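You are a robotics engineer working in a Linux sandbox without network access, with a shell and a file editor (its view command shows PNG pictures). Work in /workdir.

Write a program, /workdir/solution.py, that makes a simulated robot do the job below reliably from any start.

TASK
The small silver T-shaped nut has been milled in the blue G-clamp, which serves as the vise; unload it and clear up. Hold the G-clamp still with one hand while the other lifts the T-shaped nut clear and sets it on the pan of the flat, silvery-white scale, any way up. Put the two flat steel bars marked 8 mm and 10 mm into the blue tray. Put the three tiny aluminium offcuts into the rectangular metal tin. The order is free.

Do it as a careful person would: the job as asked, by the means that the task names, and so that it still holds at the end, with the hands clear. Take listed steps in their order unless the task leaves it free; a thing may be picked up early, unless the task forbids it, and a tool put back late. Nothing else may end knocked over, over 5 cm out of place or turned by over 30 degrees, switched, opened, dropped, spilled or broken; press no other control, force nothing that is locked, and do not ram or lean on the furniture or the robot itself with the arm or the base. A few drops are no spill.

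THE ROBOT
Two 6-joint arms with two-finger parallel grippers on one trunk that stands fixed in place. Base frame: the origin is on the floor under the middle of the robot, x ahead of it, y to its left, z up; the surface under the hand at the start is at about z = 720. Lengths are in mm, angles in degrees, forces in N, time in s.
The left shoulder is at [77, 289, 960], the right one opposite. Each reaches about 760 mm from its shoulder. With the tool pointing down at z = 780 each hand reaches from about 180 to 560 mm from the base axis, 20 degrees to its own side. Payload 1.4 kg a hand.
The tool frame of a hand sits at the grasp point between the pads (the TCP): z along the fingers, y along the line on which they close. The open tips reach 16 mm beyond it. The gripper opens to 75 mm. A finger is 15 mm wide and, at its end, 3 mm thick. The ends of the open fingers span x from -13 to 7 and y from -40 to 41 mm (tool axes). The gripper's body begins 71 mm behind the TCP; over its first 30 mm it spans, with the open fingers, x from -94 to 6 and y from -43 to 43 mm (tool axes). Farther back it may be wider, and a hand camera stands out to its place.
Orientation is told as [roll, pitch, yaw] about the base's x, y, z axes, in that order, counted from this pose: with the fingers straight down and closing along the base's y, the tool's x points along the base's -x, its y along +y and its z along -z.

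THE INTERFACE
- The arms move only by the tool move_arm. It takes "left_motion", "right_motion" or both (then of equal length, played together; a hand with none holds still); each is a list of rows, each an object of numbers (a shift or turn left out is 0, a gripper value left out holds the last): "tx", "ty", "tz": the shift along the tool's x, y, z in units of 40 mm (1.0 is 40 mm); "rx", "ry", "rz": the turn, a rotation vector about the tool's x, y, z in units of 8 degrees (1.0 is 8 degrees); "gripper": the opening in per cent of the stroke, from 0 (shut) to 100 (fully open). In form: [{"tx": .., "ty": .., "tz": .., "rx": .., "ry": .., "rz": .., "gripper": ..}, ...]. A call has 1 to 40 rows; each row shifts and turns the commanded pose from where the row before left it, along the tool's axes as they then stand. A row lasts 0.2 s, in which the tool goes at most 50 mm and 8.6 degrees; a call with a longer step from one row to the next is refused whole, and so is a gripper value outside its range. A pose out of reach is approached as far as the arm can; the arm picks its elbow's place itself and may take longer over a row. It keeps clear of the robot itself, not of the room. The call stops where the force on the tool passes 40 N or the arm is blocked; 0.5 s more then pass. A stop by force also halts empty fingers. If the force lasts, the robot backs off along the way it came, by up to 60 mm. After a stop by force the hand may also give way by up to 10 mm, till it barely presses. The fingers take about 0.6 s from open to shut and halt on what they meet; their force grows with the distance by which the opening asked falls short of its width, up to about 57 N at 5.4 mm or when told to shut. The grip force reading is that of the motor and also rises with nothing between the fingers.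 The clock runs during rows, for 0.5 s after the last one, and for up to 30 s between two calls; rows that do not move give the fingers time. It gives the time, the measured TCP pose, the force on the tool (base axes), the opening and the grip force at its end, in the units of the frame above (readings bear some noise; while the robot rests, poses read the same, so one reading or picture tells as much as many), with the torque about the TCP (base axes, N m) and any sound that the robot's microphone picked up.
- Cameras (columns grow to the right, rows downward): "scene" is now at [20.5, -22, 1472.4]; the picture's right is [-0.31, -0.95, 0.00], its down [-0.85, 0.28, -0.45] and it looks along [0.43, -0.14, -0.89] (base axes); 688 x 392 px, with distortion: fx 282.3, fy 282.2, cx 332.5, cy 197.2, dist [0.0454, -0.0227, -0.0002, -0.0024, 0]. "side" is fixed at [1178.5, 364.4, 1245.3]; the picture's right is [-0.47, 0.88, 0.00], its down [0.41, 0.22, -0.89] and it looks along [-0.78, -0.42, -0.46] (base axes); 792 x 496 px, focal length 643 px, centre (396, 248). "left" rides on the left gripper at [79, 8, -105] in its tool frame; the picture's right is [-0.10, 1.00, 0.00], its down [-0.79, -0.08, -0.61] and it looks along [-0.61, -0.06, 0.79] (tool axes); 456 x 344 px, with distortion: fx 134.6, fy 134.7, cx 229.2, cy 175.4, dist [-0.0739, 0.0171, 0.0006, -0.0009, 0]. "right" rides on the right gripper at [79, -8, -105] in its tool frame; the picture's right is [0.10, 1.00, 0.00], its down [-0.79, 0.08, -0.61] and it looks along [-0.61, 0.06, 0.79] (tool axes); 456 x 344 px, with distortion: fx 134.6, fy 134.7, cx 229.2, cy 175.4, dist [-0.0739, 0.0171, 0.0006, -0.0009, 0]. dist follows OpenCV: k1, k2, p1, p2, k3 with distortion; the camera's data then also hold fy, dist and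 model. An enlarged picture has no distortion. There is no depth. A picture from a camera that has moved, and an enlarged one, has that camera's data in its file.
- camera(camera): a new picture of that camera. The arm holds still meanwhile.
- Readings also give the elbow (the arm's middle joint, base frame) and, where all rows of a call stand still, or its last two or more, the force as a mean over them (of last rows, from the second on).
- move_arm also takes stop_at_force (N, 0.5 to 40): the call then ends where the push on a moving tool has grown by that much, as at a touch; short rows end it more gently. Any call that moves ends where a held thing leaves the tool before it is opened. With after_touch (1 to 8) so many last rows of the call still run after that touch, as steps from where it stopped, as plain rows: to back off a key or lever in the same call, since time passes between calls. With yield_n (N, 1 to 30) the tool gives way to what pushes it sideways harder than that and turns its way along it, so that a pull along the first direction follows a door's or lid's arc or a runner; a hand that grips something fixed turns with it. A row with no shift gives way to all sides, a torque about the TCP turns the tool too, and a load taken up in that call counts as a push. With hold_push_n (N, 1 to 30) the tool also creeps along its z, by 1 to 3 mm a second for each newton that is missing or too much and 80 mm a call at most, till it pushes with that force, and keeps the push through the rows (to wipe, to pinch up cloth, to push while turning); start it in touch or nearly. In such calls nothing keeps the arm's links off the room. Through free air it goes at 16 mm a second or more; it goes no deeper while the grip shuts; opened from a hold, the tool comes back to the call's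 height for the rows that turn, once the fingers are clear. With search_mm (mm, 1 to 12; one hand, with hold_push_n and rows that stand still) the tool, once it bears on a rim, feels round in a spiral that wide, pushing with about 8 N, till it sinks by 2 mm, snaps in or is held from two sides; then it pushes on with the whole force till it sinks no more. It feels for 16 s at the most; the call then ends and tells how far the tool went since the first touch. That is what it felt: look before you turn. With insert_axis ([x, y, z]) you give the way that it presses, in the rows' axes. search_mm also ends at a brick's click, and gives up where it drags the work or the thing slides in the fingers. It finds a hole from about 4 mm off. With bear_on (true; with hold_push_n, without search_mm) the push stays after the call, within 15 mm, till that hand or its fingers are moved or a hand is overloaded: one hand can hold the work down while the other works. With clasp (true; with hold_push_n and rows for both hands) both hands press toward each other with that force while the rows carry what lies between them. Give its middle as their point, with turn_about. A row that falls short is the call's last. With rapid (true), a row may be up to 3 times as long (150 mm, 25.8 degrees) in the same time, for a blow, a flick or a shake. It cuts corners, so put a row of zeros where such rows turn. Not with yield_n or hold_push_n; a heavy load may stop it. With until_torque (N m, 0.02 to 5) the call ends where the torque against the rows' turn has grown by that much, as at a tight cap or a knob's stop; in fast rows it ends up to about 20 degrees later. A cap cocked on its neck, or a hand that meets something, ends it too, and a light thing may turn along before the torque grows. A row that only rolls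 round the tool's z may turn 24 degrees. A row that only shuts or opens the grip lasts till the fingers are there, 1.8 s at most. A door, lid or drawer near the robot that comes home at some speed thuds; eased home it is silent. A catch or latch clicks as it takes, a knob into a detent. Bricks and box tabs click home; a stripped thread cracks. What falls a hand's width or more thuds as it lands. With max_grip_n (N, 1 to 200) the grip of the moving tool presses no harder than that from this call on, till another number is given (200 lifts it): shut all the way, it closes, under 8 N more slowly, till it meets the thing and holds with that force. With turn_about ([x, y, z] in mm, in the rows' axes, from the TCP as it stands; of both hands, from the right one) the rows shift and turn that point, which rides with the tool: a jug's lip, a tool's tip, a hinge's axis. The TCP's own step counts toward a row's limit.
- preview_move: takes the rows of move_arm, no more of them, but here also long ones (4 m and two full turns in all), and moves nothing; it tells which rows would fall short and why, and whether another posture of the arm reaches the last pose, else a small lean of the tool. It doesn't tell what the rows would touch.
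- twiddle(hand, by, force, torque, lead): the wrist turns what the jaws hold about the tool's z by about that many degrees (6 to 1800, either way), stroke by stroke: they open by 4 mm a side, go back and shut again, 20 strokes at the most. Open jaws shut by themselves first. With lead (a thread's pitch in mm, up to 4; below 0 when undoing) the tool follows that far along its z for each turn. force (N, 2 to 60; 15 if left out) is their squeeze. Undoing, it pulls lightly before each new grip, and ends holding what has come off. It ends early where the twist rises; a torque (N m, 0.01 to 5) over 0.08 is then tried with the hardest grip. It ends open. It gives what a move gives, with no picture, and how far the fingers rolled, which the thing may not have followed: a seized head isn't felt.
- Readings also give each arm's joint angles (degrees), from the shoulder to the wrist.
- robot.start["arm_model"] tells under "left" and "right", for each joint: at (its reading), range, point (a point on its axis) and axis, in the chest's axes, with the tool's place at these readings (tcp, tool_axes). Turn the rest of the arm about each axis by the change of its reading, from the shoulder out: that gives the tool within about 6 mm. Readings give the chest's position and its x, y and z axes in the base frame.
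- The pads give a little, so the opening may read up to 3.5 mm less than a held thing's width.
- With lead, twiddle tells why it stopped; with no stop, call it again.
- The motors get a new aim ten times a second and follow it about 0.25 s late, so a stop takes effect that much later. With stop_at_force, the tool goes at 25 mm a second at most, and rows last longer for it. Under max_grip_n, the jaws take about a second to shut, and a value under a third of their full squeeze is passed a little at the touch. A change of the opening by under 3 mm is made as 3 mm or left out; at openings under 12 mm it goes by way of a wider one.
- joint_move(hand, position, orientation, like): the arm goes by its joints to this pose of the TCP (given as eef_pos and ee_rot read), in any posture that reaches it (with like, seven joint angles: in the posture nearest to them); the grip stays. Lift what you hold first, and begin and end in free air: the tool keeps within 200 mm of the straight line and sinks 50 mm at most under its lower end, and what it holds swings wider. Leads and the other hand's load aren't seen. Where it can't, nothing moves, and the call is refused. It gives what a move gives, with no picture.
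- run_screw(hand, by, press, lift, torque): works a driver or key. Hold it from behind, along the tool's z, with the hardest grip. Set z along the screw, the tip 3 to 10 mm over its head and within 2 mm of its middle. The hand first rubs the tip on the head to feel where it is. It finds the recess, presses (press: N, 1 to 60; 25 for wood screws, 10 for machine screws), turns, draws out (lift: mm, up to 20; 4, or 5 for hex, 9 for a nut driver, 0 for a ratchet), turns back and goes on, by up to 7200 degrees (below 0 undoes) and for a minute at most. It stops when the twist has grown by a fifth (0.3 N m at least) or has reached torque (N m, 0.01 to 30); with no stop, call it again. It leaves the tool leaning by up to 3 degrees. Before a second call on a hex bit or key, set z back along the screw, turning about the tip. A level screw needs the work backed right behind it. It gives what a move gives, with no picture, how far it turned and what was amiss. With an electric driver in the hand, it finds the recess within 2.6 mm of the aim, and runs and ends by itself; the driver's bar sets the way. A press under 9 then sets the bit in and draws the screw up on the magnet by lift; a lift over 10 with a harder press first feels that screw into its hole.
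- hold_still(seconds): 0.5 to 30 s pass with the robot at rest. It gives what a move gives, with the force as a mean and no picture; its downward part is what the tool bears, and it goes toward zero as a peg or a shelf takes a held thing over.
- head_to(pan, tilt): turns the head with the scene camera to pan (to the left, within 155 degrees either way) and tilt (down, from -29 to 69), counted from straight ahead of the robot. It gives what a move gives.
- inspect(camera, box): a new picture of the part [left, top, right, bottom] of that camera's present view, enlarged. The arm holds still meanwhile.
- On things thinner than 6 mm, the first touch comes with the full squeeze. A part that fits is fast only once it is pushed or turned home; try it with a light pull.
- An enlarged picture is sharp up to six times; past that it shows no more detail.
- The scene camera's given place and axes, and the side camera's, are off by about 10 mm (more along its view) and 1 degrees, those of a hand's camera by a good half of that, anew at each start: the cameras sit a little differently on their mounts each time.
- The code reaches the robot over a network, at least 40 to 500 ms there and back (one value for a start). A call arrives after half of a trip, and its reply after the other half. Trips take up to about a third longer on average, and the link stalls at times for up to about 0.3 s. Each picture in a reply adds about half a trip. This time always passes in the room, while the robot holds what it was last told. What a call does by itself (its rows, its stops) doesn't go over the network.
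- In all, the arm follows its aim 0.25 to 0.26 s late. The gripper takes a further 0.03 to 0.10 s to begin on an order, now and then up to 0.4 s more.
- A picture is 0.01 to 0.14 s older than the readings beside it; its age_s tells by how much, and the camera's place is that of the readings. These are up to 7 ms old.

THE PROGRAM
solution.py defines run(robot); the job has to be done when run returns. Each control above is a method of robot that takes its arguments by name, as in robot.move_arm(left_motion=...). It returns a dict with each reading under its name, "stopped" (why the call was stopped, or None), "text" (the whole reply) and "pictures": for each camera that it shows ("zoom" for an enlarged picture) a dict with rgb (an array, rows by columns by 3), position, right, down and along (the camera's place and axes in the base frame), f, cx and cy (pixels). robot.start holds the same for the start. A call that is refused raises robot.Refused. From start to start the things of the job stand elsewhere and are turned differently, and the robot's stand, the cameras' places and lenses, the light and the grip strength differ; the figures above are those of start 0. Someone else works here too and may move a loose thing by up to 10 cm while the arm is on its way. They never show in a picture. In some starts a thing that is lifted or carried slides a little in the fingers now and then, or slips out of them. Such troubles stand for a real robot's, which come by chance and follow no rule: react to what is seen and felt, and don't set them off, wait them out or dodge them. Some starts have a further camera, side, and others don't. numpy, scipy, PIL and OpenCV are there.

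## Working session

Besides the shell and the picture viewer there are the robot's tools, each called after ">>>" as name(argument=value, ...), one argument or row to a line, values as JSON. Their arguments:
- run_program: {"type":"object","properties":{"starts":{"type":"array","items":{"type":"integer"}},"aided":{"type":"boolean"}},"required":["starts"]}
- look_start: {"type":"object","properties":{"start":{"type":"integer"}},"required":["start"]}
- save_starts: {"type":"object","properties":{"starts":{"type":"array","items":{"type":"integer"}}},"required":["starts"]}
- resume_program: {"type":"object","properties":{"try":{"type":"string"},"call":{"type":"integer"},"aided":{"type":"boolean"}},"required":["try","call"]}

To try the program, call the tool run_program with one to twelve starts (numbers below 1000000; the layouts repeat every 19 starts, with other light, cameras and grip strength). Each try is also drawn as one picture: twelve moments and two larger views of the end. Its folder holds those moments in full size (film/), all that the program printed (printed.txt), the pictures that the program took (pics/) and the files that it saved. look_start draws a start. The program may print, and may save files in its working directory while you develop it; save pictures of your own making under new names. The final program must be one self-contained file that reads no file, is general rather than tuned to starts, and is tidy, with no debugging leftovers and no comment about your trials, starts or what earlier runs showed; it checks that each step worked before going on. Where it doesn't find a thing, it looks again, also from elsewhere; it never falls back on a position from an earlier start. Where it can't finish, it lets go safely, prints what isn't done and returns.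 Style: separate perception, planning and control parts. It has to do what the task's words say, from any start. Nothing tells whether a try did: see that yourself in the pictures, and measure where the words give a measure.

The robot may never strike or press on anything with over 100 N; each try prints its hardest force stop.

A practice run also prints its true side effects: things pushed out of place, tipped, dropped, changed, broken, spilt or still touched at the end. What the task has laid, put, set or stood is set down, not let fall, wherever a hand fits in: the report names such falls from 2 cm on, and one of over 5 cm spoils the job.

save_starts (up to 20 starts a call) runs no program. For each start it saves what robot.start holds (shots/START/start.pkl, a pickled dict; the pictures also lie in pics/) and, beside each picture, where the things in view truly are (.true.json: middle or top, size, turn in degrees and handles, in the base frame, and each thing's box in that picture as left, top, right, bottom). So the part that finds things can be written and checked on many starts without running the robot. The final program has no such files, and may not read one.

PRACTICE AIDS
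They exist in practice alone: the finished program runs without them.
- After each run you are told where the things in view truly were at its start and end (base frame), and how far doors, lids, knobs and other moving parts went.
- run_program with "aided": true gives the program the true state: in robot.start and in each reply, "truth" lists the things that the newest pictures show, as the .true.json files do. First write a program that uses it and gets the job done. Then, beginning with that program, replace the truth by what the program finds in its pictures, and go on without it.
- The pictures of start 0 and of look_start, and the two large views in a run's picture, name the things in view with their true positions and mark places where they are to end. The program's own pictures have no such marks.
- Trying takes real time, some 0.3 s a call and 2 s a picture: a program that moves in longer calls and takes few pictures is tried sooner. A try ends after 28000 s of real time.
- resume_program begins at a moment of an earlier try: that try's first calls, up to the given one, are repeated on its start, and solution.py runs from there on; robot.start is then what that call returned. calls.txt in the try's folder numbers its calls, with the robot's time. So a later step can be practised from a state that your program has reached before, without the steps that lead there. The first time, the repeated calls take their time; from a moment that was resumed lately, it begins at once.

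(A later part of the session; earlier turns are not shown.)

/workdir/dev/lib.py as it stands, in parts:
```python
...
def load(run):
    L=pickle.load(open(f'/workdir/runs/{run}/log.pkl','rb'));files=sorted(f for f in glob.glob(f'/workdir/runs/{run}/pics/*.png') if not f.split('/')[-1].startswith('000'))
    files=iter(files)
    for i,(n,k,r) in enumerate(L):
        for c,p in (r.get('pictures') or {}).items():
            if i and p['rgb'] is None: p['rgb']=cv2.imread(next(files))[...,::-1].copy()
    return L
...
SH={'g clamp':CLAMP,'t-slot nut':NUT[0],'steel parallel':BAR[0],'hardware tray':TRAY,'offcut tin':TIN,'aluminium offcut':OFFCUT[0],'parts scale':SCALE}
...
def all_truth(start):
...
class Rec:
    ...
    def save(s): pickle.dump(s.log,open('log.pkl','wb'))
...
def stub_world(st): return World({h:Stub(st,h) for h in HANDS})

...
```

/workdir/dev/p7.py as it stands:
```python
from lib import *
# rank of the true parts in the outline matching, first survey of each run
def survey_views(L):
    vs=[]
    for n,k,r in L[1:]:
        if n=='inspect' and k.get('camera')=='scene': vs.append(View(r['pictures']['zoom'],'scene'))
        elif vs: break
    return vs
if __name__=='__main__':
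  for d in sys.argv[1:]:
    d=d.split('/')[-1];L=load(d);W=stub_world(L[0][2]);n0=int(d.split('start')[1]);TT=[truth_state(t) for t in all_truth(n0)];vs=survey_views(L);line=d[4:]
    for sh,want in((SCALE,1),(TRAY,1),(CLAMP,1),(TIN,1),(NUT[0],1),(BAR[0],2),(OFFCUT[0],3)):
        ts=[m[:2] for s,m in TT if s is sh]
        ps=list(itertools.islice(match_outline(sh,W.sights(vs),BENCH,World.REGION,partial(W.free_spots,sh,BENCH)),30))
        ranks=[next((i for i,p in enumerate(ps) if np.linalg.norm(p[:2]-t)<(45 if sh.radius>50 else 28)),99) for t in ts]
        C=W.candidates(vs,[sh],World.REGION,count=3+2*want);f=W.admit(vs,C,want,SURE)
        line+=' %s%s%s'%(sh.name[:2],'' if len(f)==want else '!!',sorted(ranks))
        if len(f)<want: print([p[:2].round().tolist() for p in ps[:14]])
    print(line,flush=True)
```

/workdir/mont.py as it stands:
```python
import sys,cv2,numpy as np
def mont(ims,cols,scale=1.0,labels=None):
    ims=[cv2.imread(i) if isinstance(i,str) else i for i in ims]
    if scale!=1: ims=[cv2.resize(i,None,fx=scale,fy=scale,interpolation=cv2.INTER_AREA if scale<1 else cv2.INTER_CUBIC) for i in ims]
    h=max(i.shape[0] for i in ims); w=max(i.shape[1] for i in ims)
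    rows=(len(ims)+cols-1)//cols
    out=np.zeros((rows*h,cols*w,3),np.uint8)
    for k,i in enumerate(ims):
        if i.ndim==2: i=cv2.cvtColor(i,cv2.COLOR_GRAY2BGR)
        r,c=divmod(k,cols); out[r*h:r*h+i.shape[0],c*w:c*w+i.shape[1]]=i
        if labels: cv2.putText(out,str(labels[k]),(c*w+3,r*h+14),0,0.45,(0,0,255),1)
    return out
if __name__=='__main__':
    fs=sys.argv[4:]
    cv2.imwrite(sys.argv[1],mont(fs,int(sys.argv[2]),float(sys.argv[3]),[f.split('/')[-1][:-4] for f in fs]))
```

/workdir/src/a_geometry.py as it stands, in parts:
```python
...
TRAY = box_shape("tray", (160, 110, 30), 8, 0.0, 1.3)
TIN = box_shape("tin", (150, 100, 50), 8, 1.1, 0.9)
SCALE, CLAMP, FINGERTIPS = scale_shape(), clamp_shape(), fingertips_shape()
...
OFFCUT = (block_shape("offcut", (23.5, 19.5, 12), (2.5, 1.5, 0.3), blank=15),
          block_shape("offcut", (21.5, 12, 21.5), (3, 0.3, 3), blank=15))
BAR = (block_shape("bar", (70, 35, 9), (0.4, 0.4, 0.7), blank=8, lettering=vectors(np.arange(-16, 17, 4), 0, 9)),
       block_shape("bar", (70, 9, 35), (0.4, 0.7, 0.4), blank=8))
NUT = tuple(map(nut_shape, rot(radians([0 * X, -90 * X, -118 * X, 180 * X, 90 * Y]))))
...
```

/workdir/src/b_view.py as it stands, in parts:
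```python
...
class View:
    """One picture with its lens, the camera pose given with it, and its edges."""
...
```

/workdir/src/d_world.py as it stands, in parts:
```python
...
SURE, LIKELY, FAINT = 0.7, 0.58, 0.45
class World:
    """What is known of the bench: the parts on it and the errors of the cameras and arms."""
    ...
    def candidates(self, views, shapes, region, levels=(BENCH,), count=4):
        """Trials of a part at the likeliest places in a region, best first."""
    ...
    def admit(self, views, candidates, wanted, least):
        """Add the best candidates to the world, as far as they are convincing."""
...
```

>>> run_program(
  starts=[3001,3002,3003,3004,3005,3006,3007,3008,3009,3010],
)

```text
start 3001: the program ran to its end; ended at 397 s after 245 calls; force stops 0; side effects: none; picture: runs/026_start3001/film.png
truly, at the start (base frame, mm): g clamp middle [450.0, -100.0, 733.0], turned 0.0 degrees; t-slot nut middle [502.0, -113.0, 729.0], turned -90.0 degrees; parts scale pan top [410.0, -432.0, 738.0], turned 0.0 degrees; steel parallel middle [338.0, 16.0, 725.0], turned -145.0 degrees; hardware tray middle [339.0, -246.0, 735.0], turned 92.0 degrees; steel parallel middle [466.0, -234.0, 724.0], turned 73.0 degrees; aluminium offcut middle [637.0, 129.0, 726.0], turned 12.0 degrees; offcut tin middle [339.0, 256.0, 745.0], turned -155.0 degrees; aluminium offcut middle [463.0, 12.0, 726.0], turned 73.0 degrees; aluminium offcut middle [509.0, 96.0, 726.0], turned 24.0 degrees; parts scale middle [410.0, -450.0, 729.0], turned 0.0 degrees; spanner middle [610.0, -200.0, 725.0], turned -78.0 degrees; parts scale tare button middle [465.0, -536.0, 739.0], slid to -0.0 (shut 0.0, open 2.0)
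truly, at the end (base frame, mm): g clamp middle [450.0, -101.0, 733.0], turned 0.0 degrees; t-slot nut middle [405.0, -431.0, 747.0], turned -111.0 degrees; parts scale pan top [410.0, -432.0, 738.0], turned 0.0 degrees; steel parallel middle [336.0, -282.0, 729.0], turned -176.0 degrees; hardware tray middle [339.0, -246.0, 735.0], turned 92.0 degrees; steel parallel middle [341.0, -210.0, 728.0], turned 4.0 degrees; aluminium offcut middle [372.0, 269.0, 730.0], turned 15.0 degrees; offcut tin middle [338.0, 250.0, 745.0], turned -155.0 degrees; aluminium offcut middle [334.0, 254.0, 730.0], turned 56.0 degrees; aluminium offcut middle [305.0, 233.0, 730.0], turned 115.0 degrees; parts scale middle [410.0, -450.0, 729.0], turned 0.0 degrees
truly, parts that move: parts scale tare button slides from 0 (shut) to 2 (open) mm: -0 at the start, -0 to -0 on the way, -0 at the end
Setback: the bar is not where it was.
Done: 3 x offcut to the tin.
Done: 2 x bar to the tray.
Done: 1 x nut to the scale.

start 3002: the program ran to its end; ended at 399 s after 186 calls; force stops 0; side effects: none; picture: runs/026_start3002/film.png
truly, at the start (base frame, mm): g clamp middle [550.0, -82.0, 733.0], turned 0.0 degrees; t-slot nut middle [602.0, -95.0, 729.0], turned -90.0 degrees; parts scale pan top [510.0, -414.0, 738.0], turned 0.0 degrees; steel parallel middle [402.0, 53.0, 725.0], turned -115.0 degrees; hardware tray middle [460.0, -247.0, 735.0], turned 0.0 degrees; steel parallel middle [597.0, -236.0, 724.0], turned -91.0 degrees; aluminium offcut middle [643.0, 269.0, 726.0], turned -75.0 degrees; offcut tin middle [539.0, 296.0, 745.0], turned 100.0 degrees; aluminium offcut middle [547.0, 82.0, 726.0], turned -79.0 degrees; aluminium offcut middle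 [591.0, 15.0, 726.0], turned 165.0 degrees; parts scale middle [510.0, -432.0, 729.0], turned 0.0 degrees; parts scale tare button middle [565.0, -518.0, 739.0], slid to -0.0 (shut 0.0, open 2.0); spanner middle [710.0, -182.0, 725.0], turned -78.0 degrees
truly, at the end (base frame, mm): g clamp middle [548.0, -81.0, 733.0], turned -1.0 degrees; t-slot nut middle [510.0, -413.0, 747.0], turned -108.0 degrees; parts scale pan top [510.0, -414.0, 738.0], turned 0.0 degrees; steel parallel middle [426.0, -248.0, 729.0], turned 175.0 degrees; hardware tray middle [460.0, -247.0, 735.0], turned 0.0 degrees; steel parallel middle [500.0, -252.0, 728.0], turned -93.0 degrees; aluminium offcut middle [540.0, 299.0, 730.0], turned -91.0 degrees; offcut tin middle [543.0, 297.0, 745.0], turned 101.0 degrees; aluminium offcut middle [537.0, 334.0, 730.0], turned -161.0 degrees; aluminium offcut middle [550.0, 258.0, 730.0], turned 122.0 degrees
truly, parts that move: parts scale tare button slides from 0 (shut) to 2 (open) mm: -0 at the start, -0 to -0 on the way, -0 at the end
Done: 3 x offcut to the tin.
Done: 2 x bar to the tray.
Done: 1 x nut to the scale.

start 3003: the program ran to its end; ended at 432 s after 262 calls; force stops 0; side effects: none; picture: runs/026_start3003/film.png
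truly, at the start (base frame, mm): g clamp middle [550.0, -65.0, 733.0], turned 0.0 degrees; t-slot nut middle [602.0, -78.0, 729.0], turned -90.0 degrees; parts scale pan top [510.0, -397.0, 738.0], turned 0.0 degrees; steel parallel middle [410.0, 45.0, 725.0], turned 1.0 degrees; hardware tray middle [460.0, -230.0, 735.0], turned 0.0 degrees; steel parallel middle [595.0, -156.0, 724.0], turned -168.0 degrees; aluminium offcut middle [718.0, 234.0, 726.0], turned -62.0 degrees; offcut tin middle [502.0, 278.0, 745.0], turned 140.0 degrees; aluminium offcut middle [521.0, 151.0, 726.0], turned -156.0 degrees; aluminium offcut middle [559.0, 14.0, 726.0], turned -161.0 degrees; parts scale middle [510.0, -415.0, 729.0], turned 0.0 degrees; spanner middle [710.0, -165.0, 725.0], turned -78.0 degrees; parts scale tare button middle [565.0, -501.0, 739.0], slid to -0.0 (shut 0.0, open 2.0)
truly, at the end (base frame, mm): g clamp middle [549.0, -66.0, 733.0], turned -2.0 degrees; t-slot nut middle [510.0, -398.0, 747.0], turned -105.0 degrees; parts scale pan top [510.0, -397.0, 738.0], turned 0.0 degrees; steel parallel middle [433.0, -231.0, 729.0], turned 9.0 degrees; hardware tray middle [460.0, -230.0, 735.0], turned 0.0 degrees; steel parallel middle [502.0, -223.0, 728.0], turned 94.0 degrees; aluminium offcut middle [531.0, 256.0, 730.0], turned -113.0 degrees; offcut tin middle [502.0, 278.0, 745.0], turned 140.0 degrees; aluminium offcut middle [466.0, 306.0, 730.0], turned -128.0 degrees; aluminium offcut middle [504.0, 281.0, 730.0], turned -77.0 degrees
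truly, parts that move: parts scale tare button slides from 0 (shut) to 2 (open) mm: -0 at the start, -0 to -0 on the way, -0 at the end
Setback: the bar is not where it was.
Setback: the right arm stopped in row 6 (right hand): the held thing left the tool; the commanded pose is now the measured one.
Done: 3 x offcut to the tin.
Done: 2 x bar to the tray.
Done: 1 x nut to the scale.

start 3004: the program ran to its end; ended at 313 s after 186 calls; force stops 0; side effects: none; picture: runs/026_start3004/film.png
truly, at the start (base frame, mm): g clamp middle [500.0, -148.0, 733.0], turned 0.0 degrees; t-slot nut middle [552.0, -161.0, 729.0], turned -90.0 degrees; parts scale pan top [460.0, -480.0, 738.0], turned 0.0 degrees; steel parallel middle [430.0, -47.0, 725.0], turned -30.0 degrees; hardware tray middle [410.0, -313.0, 735.0], turned 0.0 degrees; steel parallel middle [558.0, -319.0, 724.0], turned 130.0 degrees; aluminium offcut middle [693.0, 31.0, 726.0], turned 94.0 degrees; offcut tin middle [437.0, 270.0, 745.0], turned -36.0 degrees; aluminium offcut middle [540.0, 62.0, 726.0], turned -20.0 degrees; aluminium offcut middle [346.0, 9.0, 726.0], turned -171.0 degrees; parts scale middle [460.0, -498.0, 729.0], turned 0.0 degrees; spanner middle [660.0, -248.0, 725.0], turned -78.0 degrees
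truly, at the end (base frame, mm): g clamp middle [498.0, -146.0, 733.0], turned 0.0 degrees; t-slot nut middle [458.0, -478.0, 747.0], turned -116.0 degrees; parts scale pan top [460.0, -480.0, 738.0], turned 0.0 degrees; steel parallel middle [440.0, -315.0, 729.0], turned -1.0 degrees; hardware tray middle [410.0, -313.0, 735.0], turned 0.0 degrees; steel parallel middle [374.0, -312.0, 728.0], turned 91.0 degrees; aluminium offcut middle [472.0, 254.0, 730.0], turned 89.0 degrees; offcut tin middle [438.0, 274.0, 745.0], turned -37.0 degrees; aluminium offcut middle [403.0, 296.0, 730.0], turned -33.0 degrees; aluminium offcut middle [439.0, 275.0, 730.0], turned -89.0 degrees
truly, parts that move: parts scale tare button slides from 0 (shut) to 2 (open) mm: -0 at the start, -0 to -0 on the way, -0 at the end
Done: 3 x offcut to the tin.
Done: 2 x bar to the tray.
Done: 1 x nut to the scale.

start 3005: the program ran to its end; ended at 354 s after 185 calls; force stops 0; side effects: none; picture: runs/026_start3005/film.png
truly, at the start (base frame, mm): g clamp middle [550.0, -108.0, 733.0], turned 0.0 degrees; t-slot nut middle [602.0, -121.0, 729.0], turned -90.0 degrees; parts scale pan top [510.0, -440.0, 738.0], turned 0.0 degrees; steel parallel middle [506.0, -11.0, 725.0], turned 92.0 degrees; hardware tray middle [454.0, -266.0, 735.0], turned -174.0 degrees; steel parallel middle [592.0, -303.0, 724.0], turned 0.0 degrees; aluminium offcut middle [703.0, 170.0, 726.0], turned 34.0 degrees; offcut tin middle [426.0, 172.0, 745.0], turned 142.0 degrees; aluminium offcut middle [603.0, 56.0, 726.0], turned -61.0 degrees; aluminium offcut middle [606.0, 99.0, 726.0], turned -174.0 degrees; parts scale middle [510.0, -458.0, 729.0], turned 0.0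 degrees
truly, at the end (base frame, mm): g clamp middle [550.0, -108.0, 733.0], turned 0.0 degrees; t-slot nut middle [508.0, -441.0, 747.0], turned -111.0 degrees; parts scale pan top [510.0, -440.0, 738.0], turned 0.0 degrees; steel parallel middle [480.0, -260.0, 729.0], turned 3.0 degrees; hardware tray middle [454.0, -266.0, 735.0], turned -174.0 degrees; steel parallel middle [409.0, -263.0, 728.0], turned -85.0 degrees; aluminium offcut middle [429.0, 173.0, 730.0], turned -24.0 degrees; offcut tin middle [426.0, 172.0, 745.0], turned 142.0 degrees; aluminium offcut middle [464.0, 146.0, 730.0], turned -31.0 degrees; aluminium offcut middle [400.0, 195.0, 730.0], turned 143.0 degrees
truly, parts that move: parts scale tare button slides from 0 (shut) to 2 (open) mm: -0 at the start, -0 to -0 on the way, -0 at the end
Done: 3 x offcut to the tin.
Done: 2 x bar to the tray.
Done: 1 x nut to the scale.

start 3006: the program ran to its end; ended at 340 s after 206 calls; force stops 0; side effects: none; picture: runs/026_start3006/film.png
truly, at the start (base frame, mm): g clamp middle [550.0, -145.0, 733.0], turned 0.0 degrees; t-slot nut middle [602.0, -158.0, 729.0], turned -90.0 degrees; parts scale pan top [510.0, -477.0, 738.0], turned 0.0 degrees; steel parallel middle [414.0, -16.0, 725.0], turned 33.0 degrees; hardware tray middle [460.0, -310.0, 735.0], turned 0.0 degrees; steel parallel middle [610.0, -266.0, 724.0], turned 68.0 degrees; aluminium offcut middle [660.0, 161.0, 726.0], turned 14.0 degrees; offcut tin middle [546.0, 306.0, 745.0], turned 126.0 degrees; aluminium offcut middle [545.0, -46.0, 726.0], turned 178.0 degrees; aluminium offcut middle [590.0, 87.0, 726.0], turned -127.0 degrees
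truly, at the end (base frame, mm): g clamp middle [550.0, -147.0, 733.0], turned 0.0 degrees; t-slot nut middle [515.0, -480.0, 747.0], turned -116.0 degrees; parts scale pan top [510.0, -477.0, 738.0], turned 0.0 degrees; steel parallel middle [489.0, -312.0, 729.0], turned -3.0 degrees; hardware tray middle [460.0, -310.0, 735.0], turned 0.0 degrees; steel parallel middle [424.0, -304.0, 728.0], turned -89.0 degrees; aluminium offcut middle [556.0, 311.0, 730.0], turned 20.0 degrees; offcut tin middle [551.0, 309.0, 745.0], turned 124.0 degrees; aluminium offcut middle [573.0, 278.0, 730.0], turned 144.0 degrees; aluminium offcut middle [525.0, 339.0, 730.0], turned -142.0 degrees
truly, parts that move: parts scale tare button slides from 0 (shut) to 2 (open) mm: -0 at the start, -0 to -0 on the way, -0 at the end
No way was found to take the offcut to the tin.
Done: 3 x offcut to the tin.
Done: 2 x bar to the tray.
Done: 1 x nut to the scale.

start 3007: the program ran to its end; ended at 348 s after 187 calls; force stops 0; side effects: none; picture: runs/026_start3007/film.png
truly, at the start (base frame, mm): g clamp middle [500.0, -123.0, 733.0], turned 0.0 degrees; t-slot nut middle [552.0, -136.0, 729.0], turned -90.0 degrees; parts scale pan top [460.0, -455.0, 738.0], turned 0.0 degrees; steel parallel middle [342.0, -20.0, 725.0], turned -1.0 degrees; hardware tray middle [410.0, -288.0, 735.0], turned 0.0 degrees; steel parallel middle [543.0, -260.0, 724.0], turned 151.0 degrees; aluminium offcut middle [663.0, 133.0, 726.0], turned 162.0 degrees; offcut tin middle [375.0, 227.0, 745.0], turned -15.0 degrees; aluminium offcut middle [513.0, 99.0, 726.0], turned 12.0 degrees; aluminium offcut middle [372.0, 77.0, 726.0], turned -77.0 degrees; parts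 scale middle [460.0, -473.0, 729.0], turned 0.0 degrees; spanner middle [660.0, -223.0, 725.0], turned -78.0 degrees
truly, at the end (base frame, mm): g clamp middle [500.0, -123.0, 733.0], turned 0.0 degrees; t-slot nut middle [461.0, -454.0, 747.0], turned -114.0 degrees; parts scale pan top [460.0, -455.0, 738.0], turned 0.0 degrees; steel parallel middle [369.0, -287.0, 729.0], turned -94.0 degrees; hardware tray middle [410.0, -288.0, 735.0], turned 0.0 degrees; steel parallel middle [434.0, -288.0, 728.0], turned 177.0 degrees; aluminium offcut middle [416.0, 213.0, 730.0], turned 160.0 degrees; offcut tin middle [375.0, 226.0, 745.0], turned -16.0 degrees; aluminium offcut middle [336.0, 236.0, 730.0], turned -18.0 degrees; aluminium offcut middle [377.0, 225.0, 730.0], turned -101.0 degrees
truly, parts that move: parts scale tare button slides from 0 (shut) to 2 (open) mm: -0 at the start, -0 to -0 on the way, -0 at the end
Done: 3 x offcut to the tin.
Done: 2 x bar to the tray.
Done: 1 x nut to the scale.

start 3008: the program ran to its end; ended at 314 s after 188 calls; force stops 0; side effects: none; picture: runs/026_start3008/film.png
truly, at the start (base frame, mm): g clamp middle [550.0, -240.0, 733.0], turned 0.0 degrees; t-slot nut middle [602.0, -253.0, 729.0], turned -90.0 degrees; parts scale pan top [510.0, -572.0, 738.0], turned 0.0 degrees; steel parallel middle [377.0, -211.0, 725.0], turned -57.0 degrees; hardware tray middle [430.0, -392.0, 735.0], turned 13.0 degrees; steel parallel middle [609.0, -418.0, 724.0], turned 14.0 degrees; aluminium offcut middle [725.0, 91.0, 726.0], turned -153.0 degrees; offcut tin middle [415.0, 126.0, 745.0], turned -140.0 degrees; aluminium offcut middle [558.0, 20.0, 726.0], turned -69.0 degrees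; aluminium offcut middle [453.0, -25.0, 726.0], turned -172.0 degrees
truly, at the end (base frame, mm): g clamp middle [550.0, -241.0, 733.0], turned -1.0 degrees; t-slot nut middle [509.0, -570.0, 747.0], turned -124.0 degrees; parts scale pan top [510.0, -572.0, 738.0], turned 0.0 degrees; steel parallel middle [400.0, -399.0, 729.0], turned -45.0 degrees; hardware tray middle [430.0, -392.0, 735.0], turned 13.0 degrees; steel parallel middle [460.0, -380.0, 728.0], turned -47.0 degrees; aluminium offcut middle [450.0, 159.0, 730.0], turned -126.0 degrees; offcut tin middle [415.0, 126.0, 745.0], turned -140.0 degrees; aluminium offcut middle [386.0, 102.0, 730.0], turned -49.0 degrees; aluminium offcut middle [415.0, 125.0, 730.0], turned 150.0 degrees
truly, parts that move: parts scale tare button slides from 0 (shut) to 2 (open) mm: -0 at the start, -0 to -0 on the way, -0 at the end
Done: 3 x offcut to the tin.
Done: 2 x bar to the tray.
Done: 1 x nut to the scale.

start 3009: the program ran to its end; ended at 315 s after 187 calls; force stops 0; side effects: none; picture: runs/026_start3009/film.png
truly, at the start (base frame, mm): g clamp middle [500.0, -101.0, 733.0], turned 0.0 degrees; t-slot nut middle [552.0, -114.0, 729.0], turned -90.0 degrees; parts scale pan top [460.0, -433.0, 738.0], turned 0.0 degrees; steel parallel middle [363.0, 14.0, 725.0], turned -124.0 degrees; hardware tray middle [385.0, -235.0, 735.0], turned -12.0 degrees; steel parallel middle [544.0, -285.0, 724.0], turned -65.0 degrees; aluminium offcut middle [658.0, 323.0, 726.0], turned -179.0 degrees; offcut tin middle [524.0, 288.0, 745.0], turned 130.0 degrees; aluminium offcut middle [568.0, -1.0, 726.0], turned 83.0 degrees; aluminium offcut middle [489.0, 120.0,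 726.0], turned 168.0 degrees; parts scale middle [460.0, -451.0, 729.0], turned 0.0 degrees; spanner middle [660.0, -201.0, 725.0], turned -78.0 degrees; parts scale tare button middle [515.0, -537.0, 739.0], slid to -0.0 (shut 0.0, open 2.0)
truly, at the end (base frame, mm): g clamp middle [500.0, -101.0, 733.0], turned 0.0 degrees; t-slot nut middle [461.0, -433.0, 747.0], turned -114.0 degrees; parts scale pan top [460.0, -433.0, 738.0], turned 0.0 degrees; steel parallel middle [418.0, -243.0, 729.0], turned -132.0 degrees; hardware tray middle [385.0, -235.0, 735.0], turned -12.0 degrees; steel parallel middle [355.0, -226.0, 728.0], turned 45.0 degrees; aluminium offcut middle [500.0, 320.0, 730.0], turned 131.0 degrees; offcut tin middle [524.0, 288.0, 745.0], turned 130.0 degrees; aluminium offcut middle [553.0, 260.0, 730.0], turned 44.0 degrees; aluminium offcut middle [527.0, 288.0, 730.0], turned -90.0 degrees
truly, parts that move: parts scale tare button slides from 0 (shut) to 2 (open) mm: -0 at the start, -0 to -0 on the way, -0 at the end
Done: 3 x offcut to the tin.
Done: 2 x bar to the tray.
Done: 1 x nut to the scale.

start 3010: the program ran to its end; ended at 434 s after 251 calls; force stops 0; side effects: none; picture: runs/026_start3010/film.png
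truly, at the start (base frame, mm): g clamp middle [500.0, -86.0, 733.0], turned 0.0 degrees; t-slot nut middle [552.0, -99.0, 729.0], turned -90.0 degrees; parts scale pan top [460.0, -418.0, 738.0], turned 0.0 degrees; steel parallel middle [358.0, 25.0, 725.0], turned 23.0 degrees; hardware tray middle [408.0, -222.0, 735.0], turned 8.0 degrees; steel parallel middle [546.0, -281.0, 724.0], turned -177.0 degrees; aluminium offcut middle [645.0, 293.0, 726.0], turned -108.0 degrees; offcut tin middle [450.0, 191.0, 745.0], turned -17.0 degrees; aluminium offcut middle [380.0, 91.0, 726.0], turned 39.0 degrees; aluminium offcut middle [505.0, 37.0, 726.0], turned -141.0 degrees; parts scale middle [460.0, -436.0, 729.0], turned 0.0 degrees; spanner middle [660.0, -186.0, 725.0], turned -78.0 degrees; parts scale tare button middle [515.0, -522.0, 739.0], slid to -0.0 (shut 0.0, open 2.0)
truly, at the end (base frame, mm): g clamp middle [499.0, -86.0, 733.0], turned -2.0 degrees; t-slot nut middle [458.0, -420.0, 747.0], turned -107.0 degrees; parts scale pan top [460.0, -418.0, 738.0], turned 0.0 degrees; steel parallel middle [439.0, -218.0, 729.0], turned 8.0 degrees; hardware tray middle [408.0, -222.0, 735.0], turned 8.0 degrees; steel parallel middle [371.0, -227.0, 728.0], turned -82.0 degrees; aluminium offcut middle [493.0, 175.0, 730.0], turned -107.0 degrees; offcut tin middle [450.0, 191.0, 745.0], turned -17.0 degrees; aluminium offcut middle [408.0, 205.0, 730.0], turned 72.0 degrees; aluminium offcut middle [448.0, 194.0, 730.0], turned -107.0 degrees
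truly, parts that move: parts scale tare button slides from 0 (shut) to 2 (open) mm: -0 at the start, -0 to -0 on the way, -0 at the end
Done: 3 x offcut to the tin.
Done: 2 x bar to the tray.
Done: 1 x nut to the scale.
```

```bash
cd /workdir; cp solution.py dev/sol_v2.py; python3 - <<'E'
from PIL import Image
im=Image.open('runs/026_start3010/film.png');print(im.size);im.thumbnail((1300,1300));im.convert('RGB').save('/tmp/a.jpg',quality=85)
E
sed -n 20,100p runs/026_start3010/calls.txt | cut -c1-50 | awk '{printf "%s %s %s | ",$1,$2,$3} END{print ""}' | cut -c1-1800
```

```text
(1280, 1000)
20 17.4 s | 21 17.5 s | 22 17.6 s | 23 17.8 s | 24 17.9 s | 25 30.7 s | 26 30.8 s | 27 30.9 s | 28 35.2 s | 29 35.3 s | 30 35.4 s | 31 40.6 s | 32 40.7 s | 33 40.8 s | 34 47.8 s | 35 48.6 s | 36 56.1 s | 37 56.1 s | 38 56.3 s | 39 60.5 s | 40 60.5 s | 41 60.6 s | 42 65.5 s | 43 65.5 s | 44 65.6 s | 45 70.2 s | 46 70.3 s | 47 70.4 s | 48 72.6 s | 49 72.7 s | 50 74.2 s | 51 75.4 s | 52 77.0 s | 53 78.0 s | 54 80.2 s | 55 83.2 s | 56 83.2 s | 57 85.0 s | 58 86.6 s | 59 87.8 s | 60 89.4 s | 61 90.8 s | 62 91.8 s | 63 94.0 s | 64 94.1 s | 65 94.2 s | 66 98.4 s | 67 98.5 s | 68 98.6 s | 69 100.9 s | 70 100.9 s | 71 102.5 s | 72 103.7 s | 73 105.3 s | 74 106.7 s | 75 108.9 s | 76 111.3 s | 77 111.3 s | 78 113.2 s | 79 114.7 s | 80 115.9 s | 81 117.5 s | 82 118.5 s | 83 121.0 s | 84 121.1 s | 85 121.2 s | 86 126.5 s | 87 126.6 s | 88 126.7 s | 89 128.6 s | 90 128.7 s | 91 130.0 s | 92 131.2 s | 93 132.5 s | 94 133.5 s | 95 135.7 s | 96 139.1 s | 97 139.1 s | 98 141.0 s | 99 142.6 s | 100 143.8 s | 
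```

View /tmp/a.jpg

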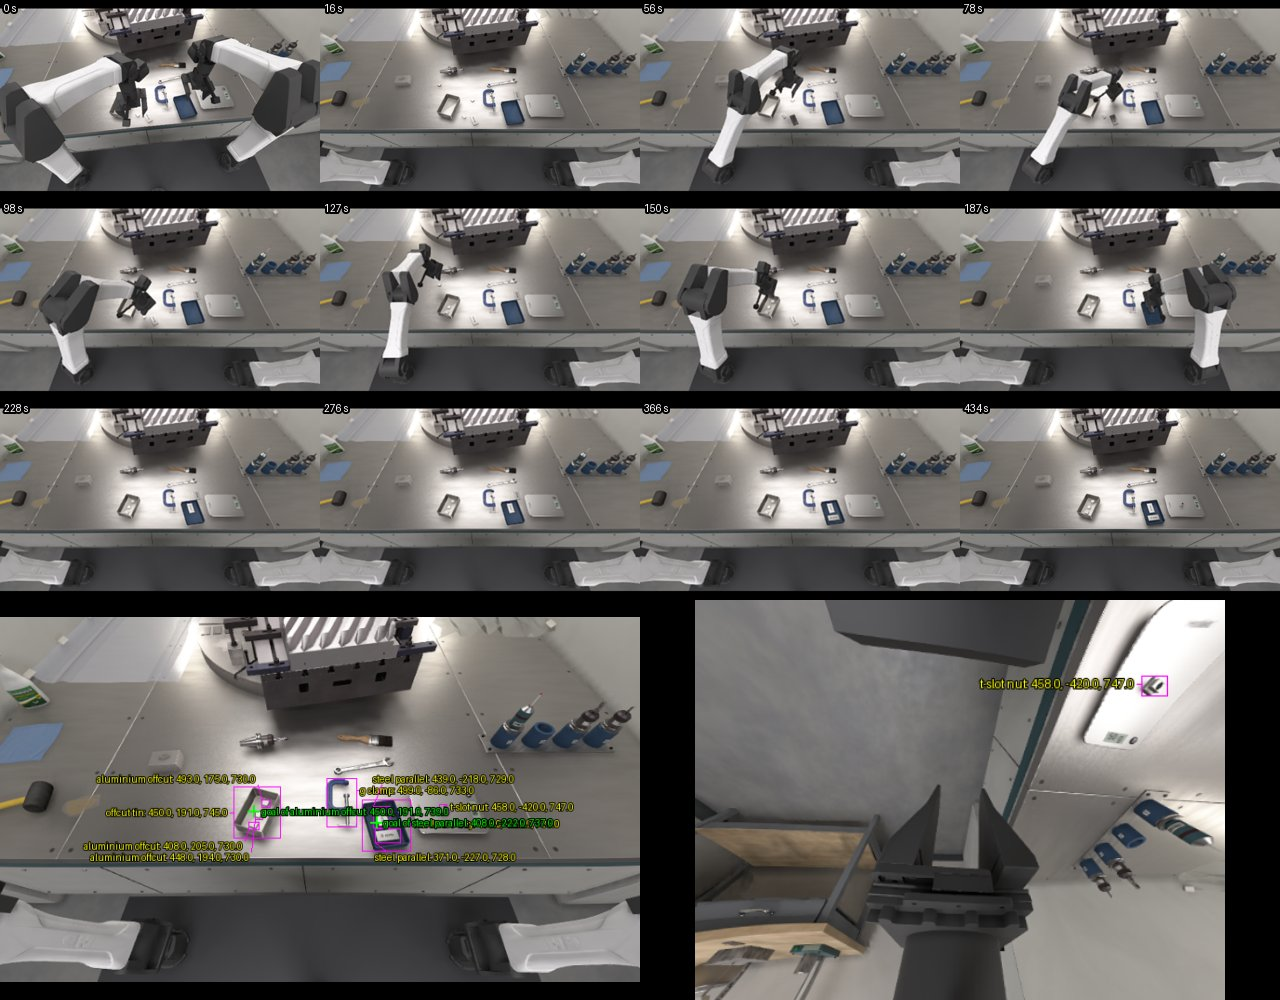

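```bash
cd /workdir; cat runs/026_start3010/printed.txt; awk 'NR>=125' runs/026_start3010/calls.txt | awk '{printf "%s:%s:%s ",$1,$2,substr($4,1,4)} END{print ""}' | cut -c1-2400; sed -n 130,131p runs/026_start3010/calls.txt | cut -c1-200
```

```text
Done: 3 x offcut to the tin.
Done: 2 x bar to the tray.
Done: 1 x nut to the scale.
125:187.2:move 126:189.4:move 127:189.5:insp 128:189.6:insp 129:194.2:move 130:194.3:insp 131:194.4:insp 132:199.2:move 133:199.3:insp 134:199.4:insp 135:203.0:move 136:203.1:insp 137:203.2:insp 138:206.6:move 139:206.7:insp 140:206.8:insp 141:211.4:move 142:211.5:insp 143:211.6:insp 144:217.0:move 145:217.1:insp 146:217.2:insp 147:220.8:move 148:220.9:insp 149:221.0:insp 150:228.0:move 151:228.8:join 152:235.4:move 153:235.4:insp 154:235.5:insp 155:244.0:move 156:244.8:join 157:248.8:move 158:248.9:insp 159:249.0:insp 160:253.0:move 161:253.1:insp 162:253.2:insp 163:256.8:move 164:256.9:insp 165:257.0:insp 166:261.4:move 167:261.5:insp 168:261.6:insp 169:267.1:move 170:267.2:insp 171:267.4:insp 172:276.2:move 173:277.0:join 174:283.6:move 175:283.7:insp 176:283.8:insp 177:289.0:move 178:289.1:insp 179:289.2:insp 180:294.8:move 181:294.9:insp 182:295.0:insp 183:299.8:move 184:300.5:join 185:305.6:move 186:305.6:insp 187:305.7:insp 188:309.3:move 189:309.4:insp 190:309.5:insp 191:314.2:move 192:314.2:insp 193:314.4:insp 194:318.4:move 195:318.4:insp 196:318.6:insp 197:320.6:move 198:320.7:insp 199:322.0:move 200:323.2:move 201:324.8:move 202:325.9:move 203:328.1:move 204:332.9:move 205:333.0:insp 206:334.9:move 207:336.5:move 208:337.7:move 209:339.1:move 210:340.0:move 211:342.2:move 212:342.3:insp 213:342.6:insp 214:365.9:move 215:366.7:join 216:375.3:move 217:376.1:move 218:376.1:insp 219:376.3:insp 220:378.1:move 221:378.2:insp 222:379.9:move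 223:381.1:move 224:382.7:move 225:384.7:move 226:392.3:move 227:392.4:insp 228:392.5:insp 229:394.3:move 230:394.4:insp 231:396.1:move 232:397.3:move 233:399.1:move 234:400.4:move 235:402.6:move 236:406.4:move 237:406.5:insp 238:408.2:move 239:409.8:move 240:411.0:move 241:412.6:move 242:413.6:move 243:415.7:move 244:415.8:insp 245:415.9:insp 246:417.4:move 247:426.0:move 248:427.4:move 249:428.2:join 250:433.2:move 251:433.9:join 
130 194.3 s inspect
131 194.4 s inspect
```

```bash
cd /workdir; ls runs/026_start3010/pics | grep -v json | tr '\n' ' ' | cut -c1-700; echo; cat runs/026_start3010/pics/$(ls runs/026_start3010/pics | grep json | sed -n 12p); echo; cat dev/s2.py | head -40
```

```text
000_left.png 000_right.png 000_scene.png 000_side.png 002_left.png 003_right.png 004_zoom.png 008_zoom.png 013_scene.png 014_zoom.png 015_zoom.png 016_zoom.png 017_zoom.png 018_zoom.png 019_zoom.png 020_zoom.png 021_zoom.png 022_zoom.png 023_zoom.png 024_zoom.png 025_zoom.png 026_zoom.png 029_zoom.png 030_zoom.png 032_zoom.png 033_zoom.png 036_zoom.png 037_zoom.png 043_zoom.png 044_zoom.png 046_zoom.png 047_zoom.png 050_zoom.png 051_zoom.png 053_zoom.png 054_zoom.png 057_zoom.png 066_zoom.png 075_zoom.png 076_zoom.png 079_zoom.png 080_zoom.png 082_zoom.png 091_zoom.png 099_zoom.png 100_zoom.png 103_zoom.png 104_zoom.png 106_zoom.png 114_zoom.png 124_zoom.png 125_zoom.png 131_zoom.png 132_zoo

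{"position": [30.8, -0.0, 1479.0], "right": [0.0001, -1.0, 0.0], "down": [-0.8488, -0.0001, -0.5286], "along": [0.5286, 0.0001, -0.8488], "f": 1249.5, "cx": 96.5, "cy": 356.5, "age_s": 0.077}
from rp import *
from p7 import survey_views
for s in (SCALE,TRAY,TIN,CLAMP): s.size_range=s.size-9,s.size+9;s.slack=s.slack*3
for d in sys.argv[1:]:
    d=d.split('/')[-1];L=load(d);W=stub_world(L[0][2]);LL=looks(L)
    for i,h,ps,last in LL:
        if i<10: W.calibrate_mount(View(ps[0],h))
    vs=survey_views(L)
    for sh,want in((SCALE,1),(TRAY,1),(CLAMP,1),(TIN,1),(NUT[0],1),(BAR[0],2),(OFFCUT[0],3)):
        W.admit(vs,W.candidates(vs,[sh],World.REGION,count=3+2*want),want,SURE)
    for i,h,ps,last in LL:
        if 10<i<46: W.observe(masked(W,h,ps,last))
    print(d[-4:],' '.join('%s %s'%(t.shape.name[:2],(W.size(t)-(t.shape.size if t.shape.radius>50 or t.shape in NUT else 0)).round(1)) for t in W.things),flush=True)
```

```bash
cd /workdir; cat > dev/sv.py <<'E'
# replay the first head survey of unaided runs from their pictures
from lib import *
import json
def pic(f):
    p=json.load(open(f[:-4]+'.json'));p['rgb']=cv2.imread(f)[...,::-1].copy();return p
def survey_files(d):
    fs=sorted(glob.glob(d+'/pics/*.png'));i=[k for k,f in enumerate(fs) if f.endswith('scene.png') and '/000_' not in f][0];out=[]
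    for f in fs[i+1:]:
        if json.load(open(f[:-4]+'.json'))['position'][2]<1300: break
        out.append(f)
    return out
def views_of(d): return [View(pic(f),'scene') for f in survey_files(d)]
def start_of(d): return int(d.rstrip('/').split('start')[-1])
WANT=((SCALE,1),(TRAY,1),(CLAMP,1),(TIN,1),(NUT[0],1),(BAR[0],2),(OFFCUT[0],3))
if __name__=='__main__':
  for d in sys.argv[1:]:
    n=start_of(d);W=stub_world(pickle.load(open(f'/workdir/shots/{n%19}/start.pkl','rb')));vs=views_of(d);T=all_truth(n);out=[]
    for sh,want in WANT:
        c=W.candidates(vs,[sh],World.REGION,count=3+2*want);W.admit(vs,c,want,SURE)
        tr=[t for t in T if SH[t['name']].name==sh.name]
        ok=[min(np.linalg.norm(x.place[:2]-t['centre'][:2]) for t in tr)<28 for x in c]
        out.append('%s %s|%.2f'%(sh.name[:2],','.join('%.2f'%x.likeness for x,o in list(zip(c,ok)) if o)[:5*want-1],max([x.likeness for x,o in zip(c,ok) if not o]+[-1])))
    print(n,' '.join(out),'' if len(W.things)==10 else 'MISSING %d'%(10-len(W.things)),flush=True)
E
cat dev/par.sh; bash dev/par.sh dev/sv.py runs/026_start*
```

```text
#!/bin/bash
# par.sh script args... : split the args over two processes
export OMP_NUM_THREADS=1 OPENBLAS_NUM_THREADS=1
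s=$1; shift; a=(); b=(); i=0
for x in "$@"; do if ((i++%2)); then b+=($x); else a+=($x); fi; done
timeout 570 python3 $s "${a[@]}" > /tmp/pa.txt 2>&1 & timeout 570 python3 $s "${b[@]}" > /tmp/pb.txt 2>&1; wait; cat /tmp/pa.txt /tmp/pb.txt | sort
3001 sc 0.88|0.48 tr 0.92|0.42 cl 0.93|0.36 ti 0.92|0.41 nu 0.86|0.48 ba 0.96,0.95|0.33 of 0.95,0.94,0.92|0.37 
3002 sc 0.95|0.45 tr 0.87|-1.00 cl 0.91|0.35 ti 0.78|0.30 nu 0.87|0.46 ba 0.91,0.76|0.56 of 0.98,0.95,0.79|0.55 
3003 sc |0.95 tr 0.88|0.26 cl 0.91|0.37 ti 0.82|0.44 nu 0.83|0.50 ba 1.02,0.96|0.43 of 0.93,0.90,0.90|0.34 
3004 sc 0.93|0.40 tr 0.89|-1.00 cl 0.93|0.23 ti 0.97|0.41 nu 0.84|0.52 ba 0.94,0.88|0.32 of 0.96,0.94,0.86|0.45 
3005 sc 0.90|0.36 tr 0.85|-1.00 cl 0.93|0.28 ti 0.93|0.42 nu 0.84|0.54 ba 0.98,0.92|0.59 of 0.93,0.93,0.79|0.37 
3006 sc |0.94 tr 0.95|0.33 cl 0.89|0.31 ti 0.87|0.64 nu 0.82|0.46 ba 0.96,0.93|0.38 of 0.94,0.90,0.78|0.51 
3007 sc 0.93|0.37 tr 0.92|0.29 cl 0.88|0.34 ti 0.93|0.53 nu 0.85|0.45 ba 0.95,0.78|0.51 of 0.95,0.91,0.89|0.57 
3008 sc |0.88 tr |0.96 cl |0.89 ti 0.89|0.29 nu 0.79|0.55 ba 0.93,0.82|0.51 of 0.94,0.94,0.91|0.38 
3009 sc 0.96|0.40 tr 0.95|-1.00 cl 0.92|0.36 ti 0.94|0.45 nu 0.88|0.51 ba 0.90,0.86|0.30 of 0.97,0.91,0.86|0.43 
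3010 sc |0.91 tr 0.85|0.16 cl 0.92|0.32 ti 0.96|0.39 nu 0.86|0.50 ba 0.87,0.62|0.49 of 0.90,0.79,0.77|0.52 MISSING 1
```

```bash
cd /workdir; ls runs/026_start3010/pics/*.png | sed 's/.*\///' | awk -F_ '$1>130{printf "%s ",$1}'; echo; python3 - <<'E'
import json,glob
for f in sorted(glob.glob('runs/026_start3010/pics/*.json')):
    n=int(f.split('/')[-1][:3])
    if 150<n<300:
        p=json.load(open(f))
        if p['f']>300:
            import numpy as np
            o=np.array(p['position']);a=np.array(p['along'])+np.array(p['right'])*(228-p['cx'])/p['f']+np.array(p['down'])*(172-p['cy'])/p['f']
            print(n,(o+a*(720-o[2])/a[2])[:2].round(),end='; ')
E
```

```text
131 132 134 142 150 151 153 154 157 158 160 161 163 164 167 168 170 171 173 174 179 180 185 186 188 189 191 193 195 196 198 199 204 205 207 208 211 212 216 217 219 220 223 224 226 227 229 237 244 245 251 252 254 261 262 264 271 279 280 
151 [ 439. -220.]; 154 [ 543. -294.]; 158 [ 542. -282.]; 161 [ 542. -287.]; 164 [ 455. -438.]; 168 [ 402. -225.]; 171 [ 542. -279.]; 174 [ 539. -285.]; 180 [460. 186.]; 186 [ 319. -601.]; 189 [ 331. -718.]; 193 [ 331. -719.]; 196 [ 322. -365.]; 199 [ 327. -123.]; 205 [339. 104.]; 208 [339. 370.]; 212 [329. 624.]; 217 [ 490. -603.]; 220 [ 493. -360.]; 224 [ 542. -281.]; 227 [ 547. -282.]; 245 [ 370. -228.]; 252 [560. -68.]; 262 [ 554. -100.]; 280 [ 463. -426.]; 
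```

```bash
cd /workdir; d=runs/026_start3010/pics; python3 mont.py /tmp/a.jpg 3 0.9 $d/154_zoom.png $d/158_zoom.png $d/161_zoom.png $d/171_zoom.png $d/224_zoom.png $d/227_zoom.png
```

```text
(no output)
```

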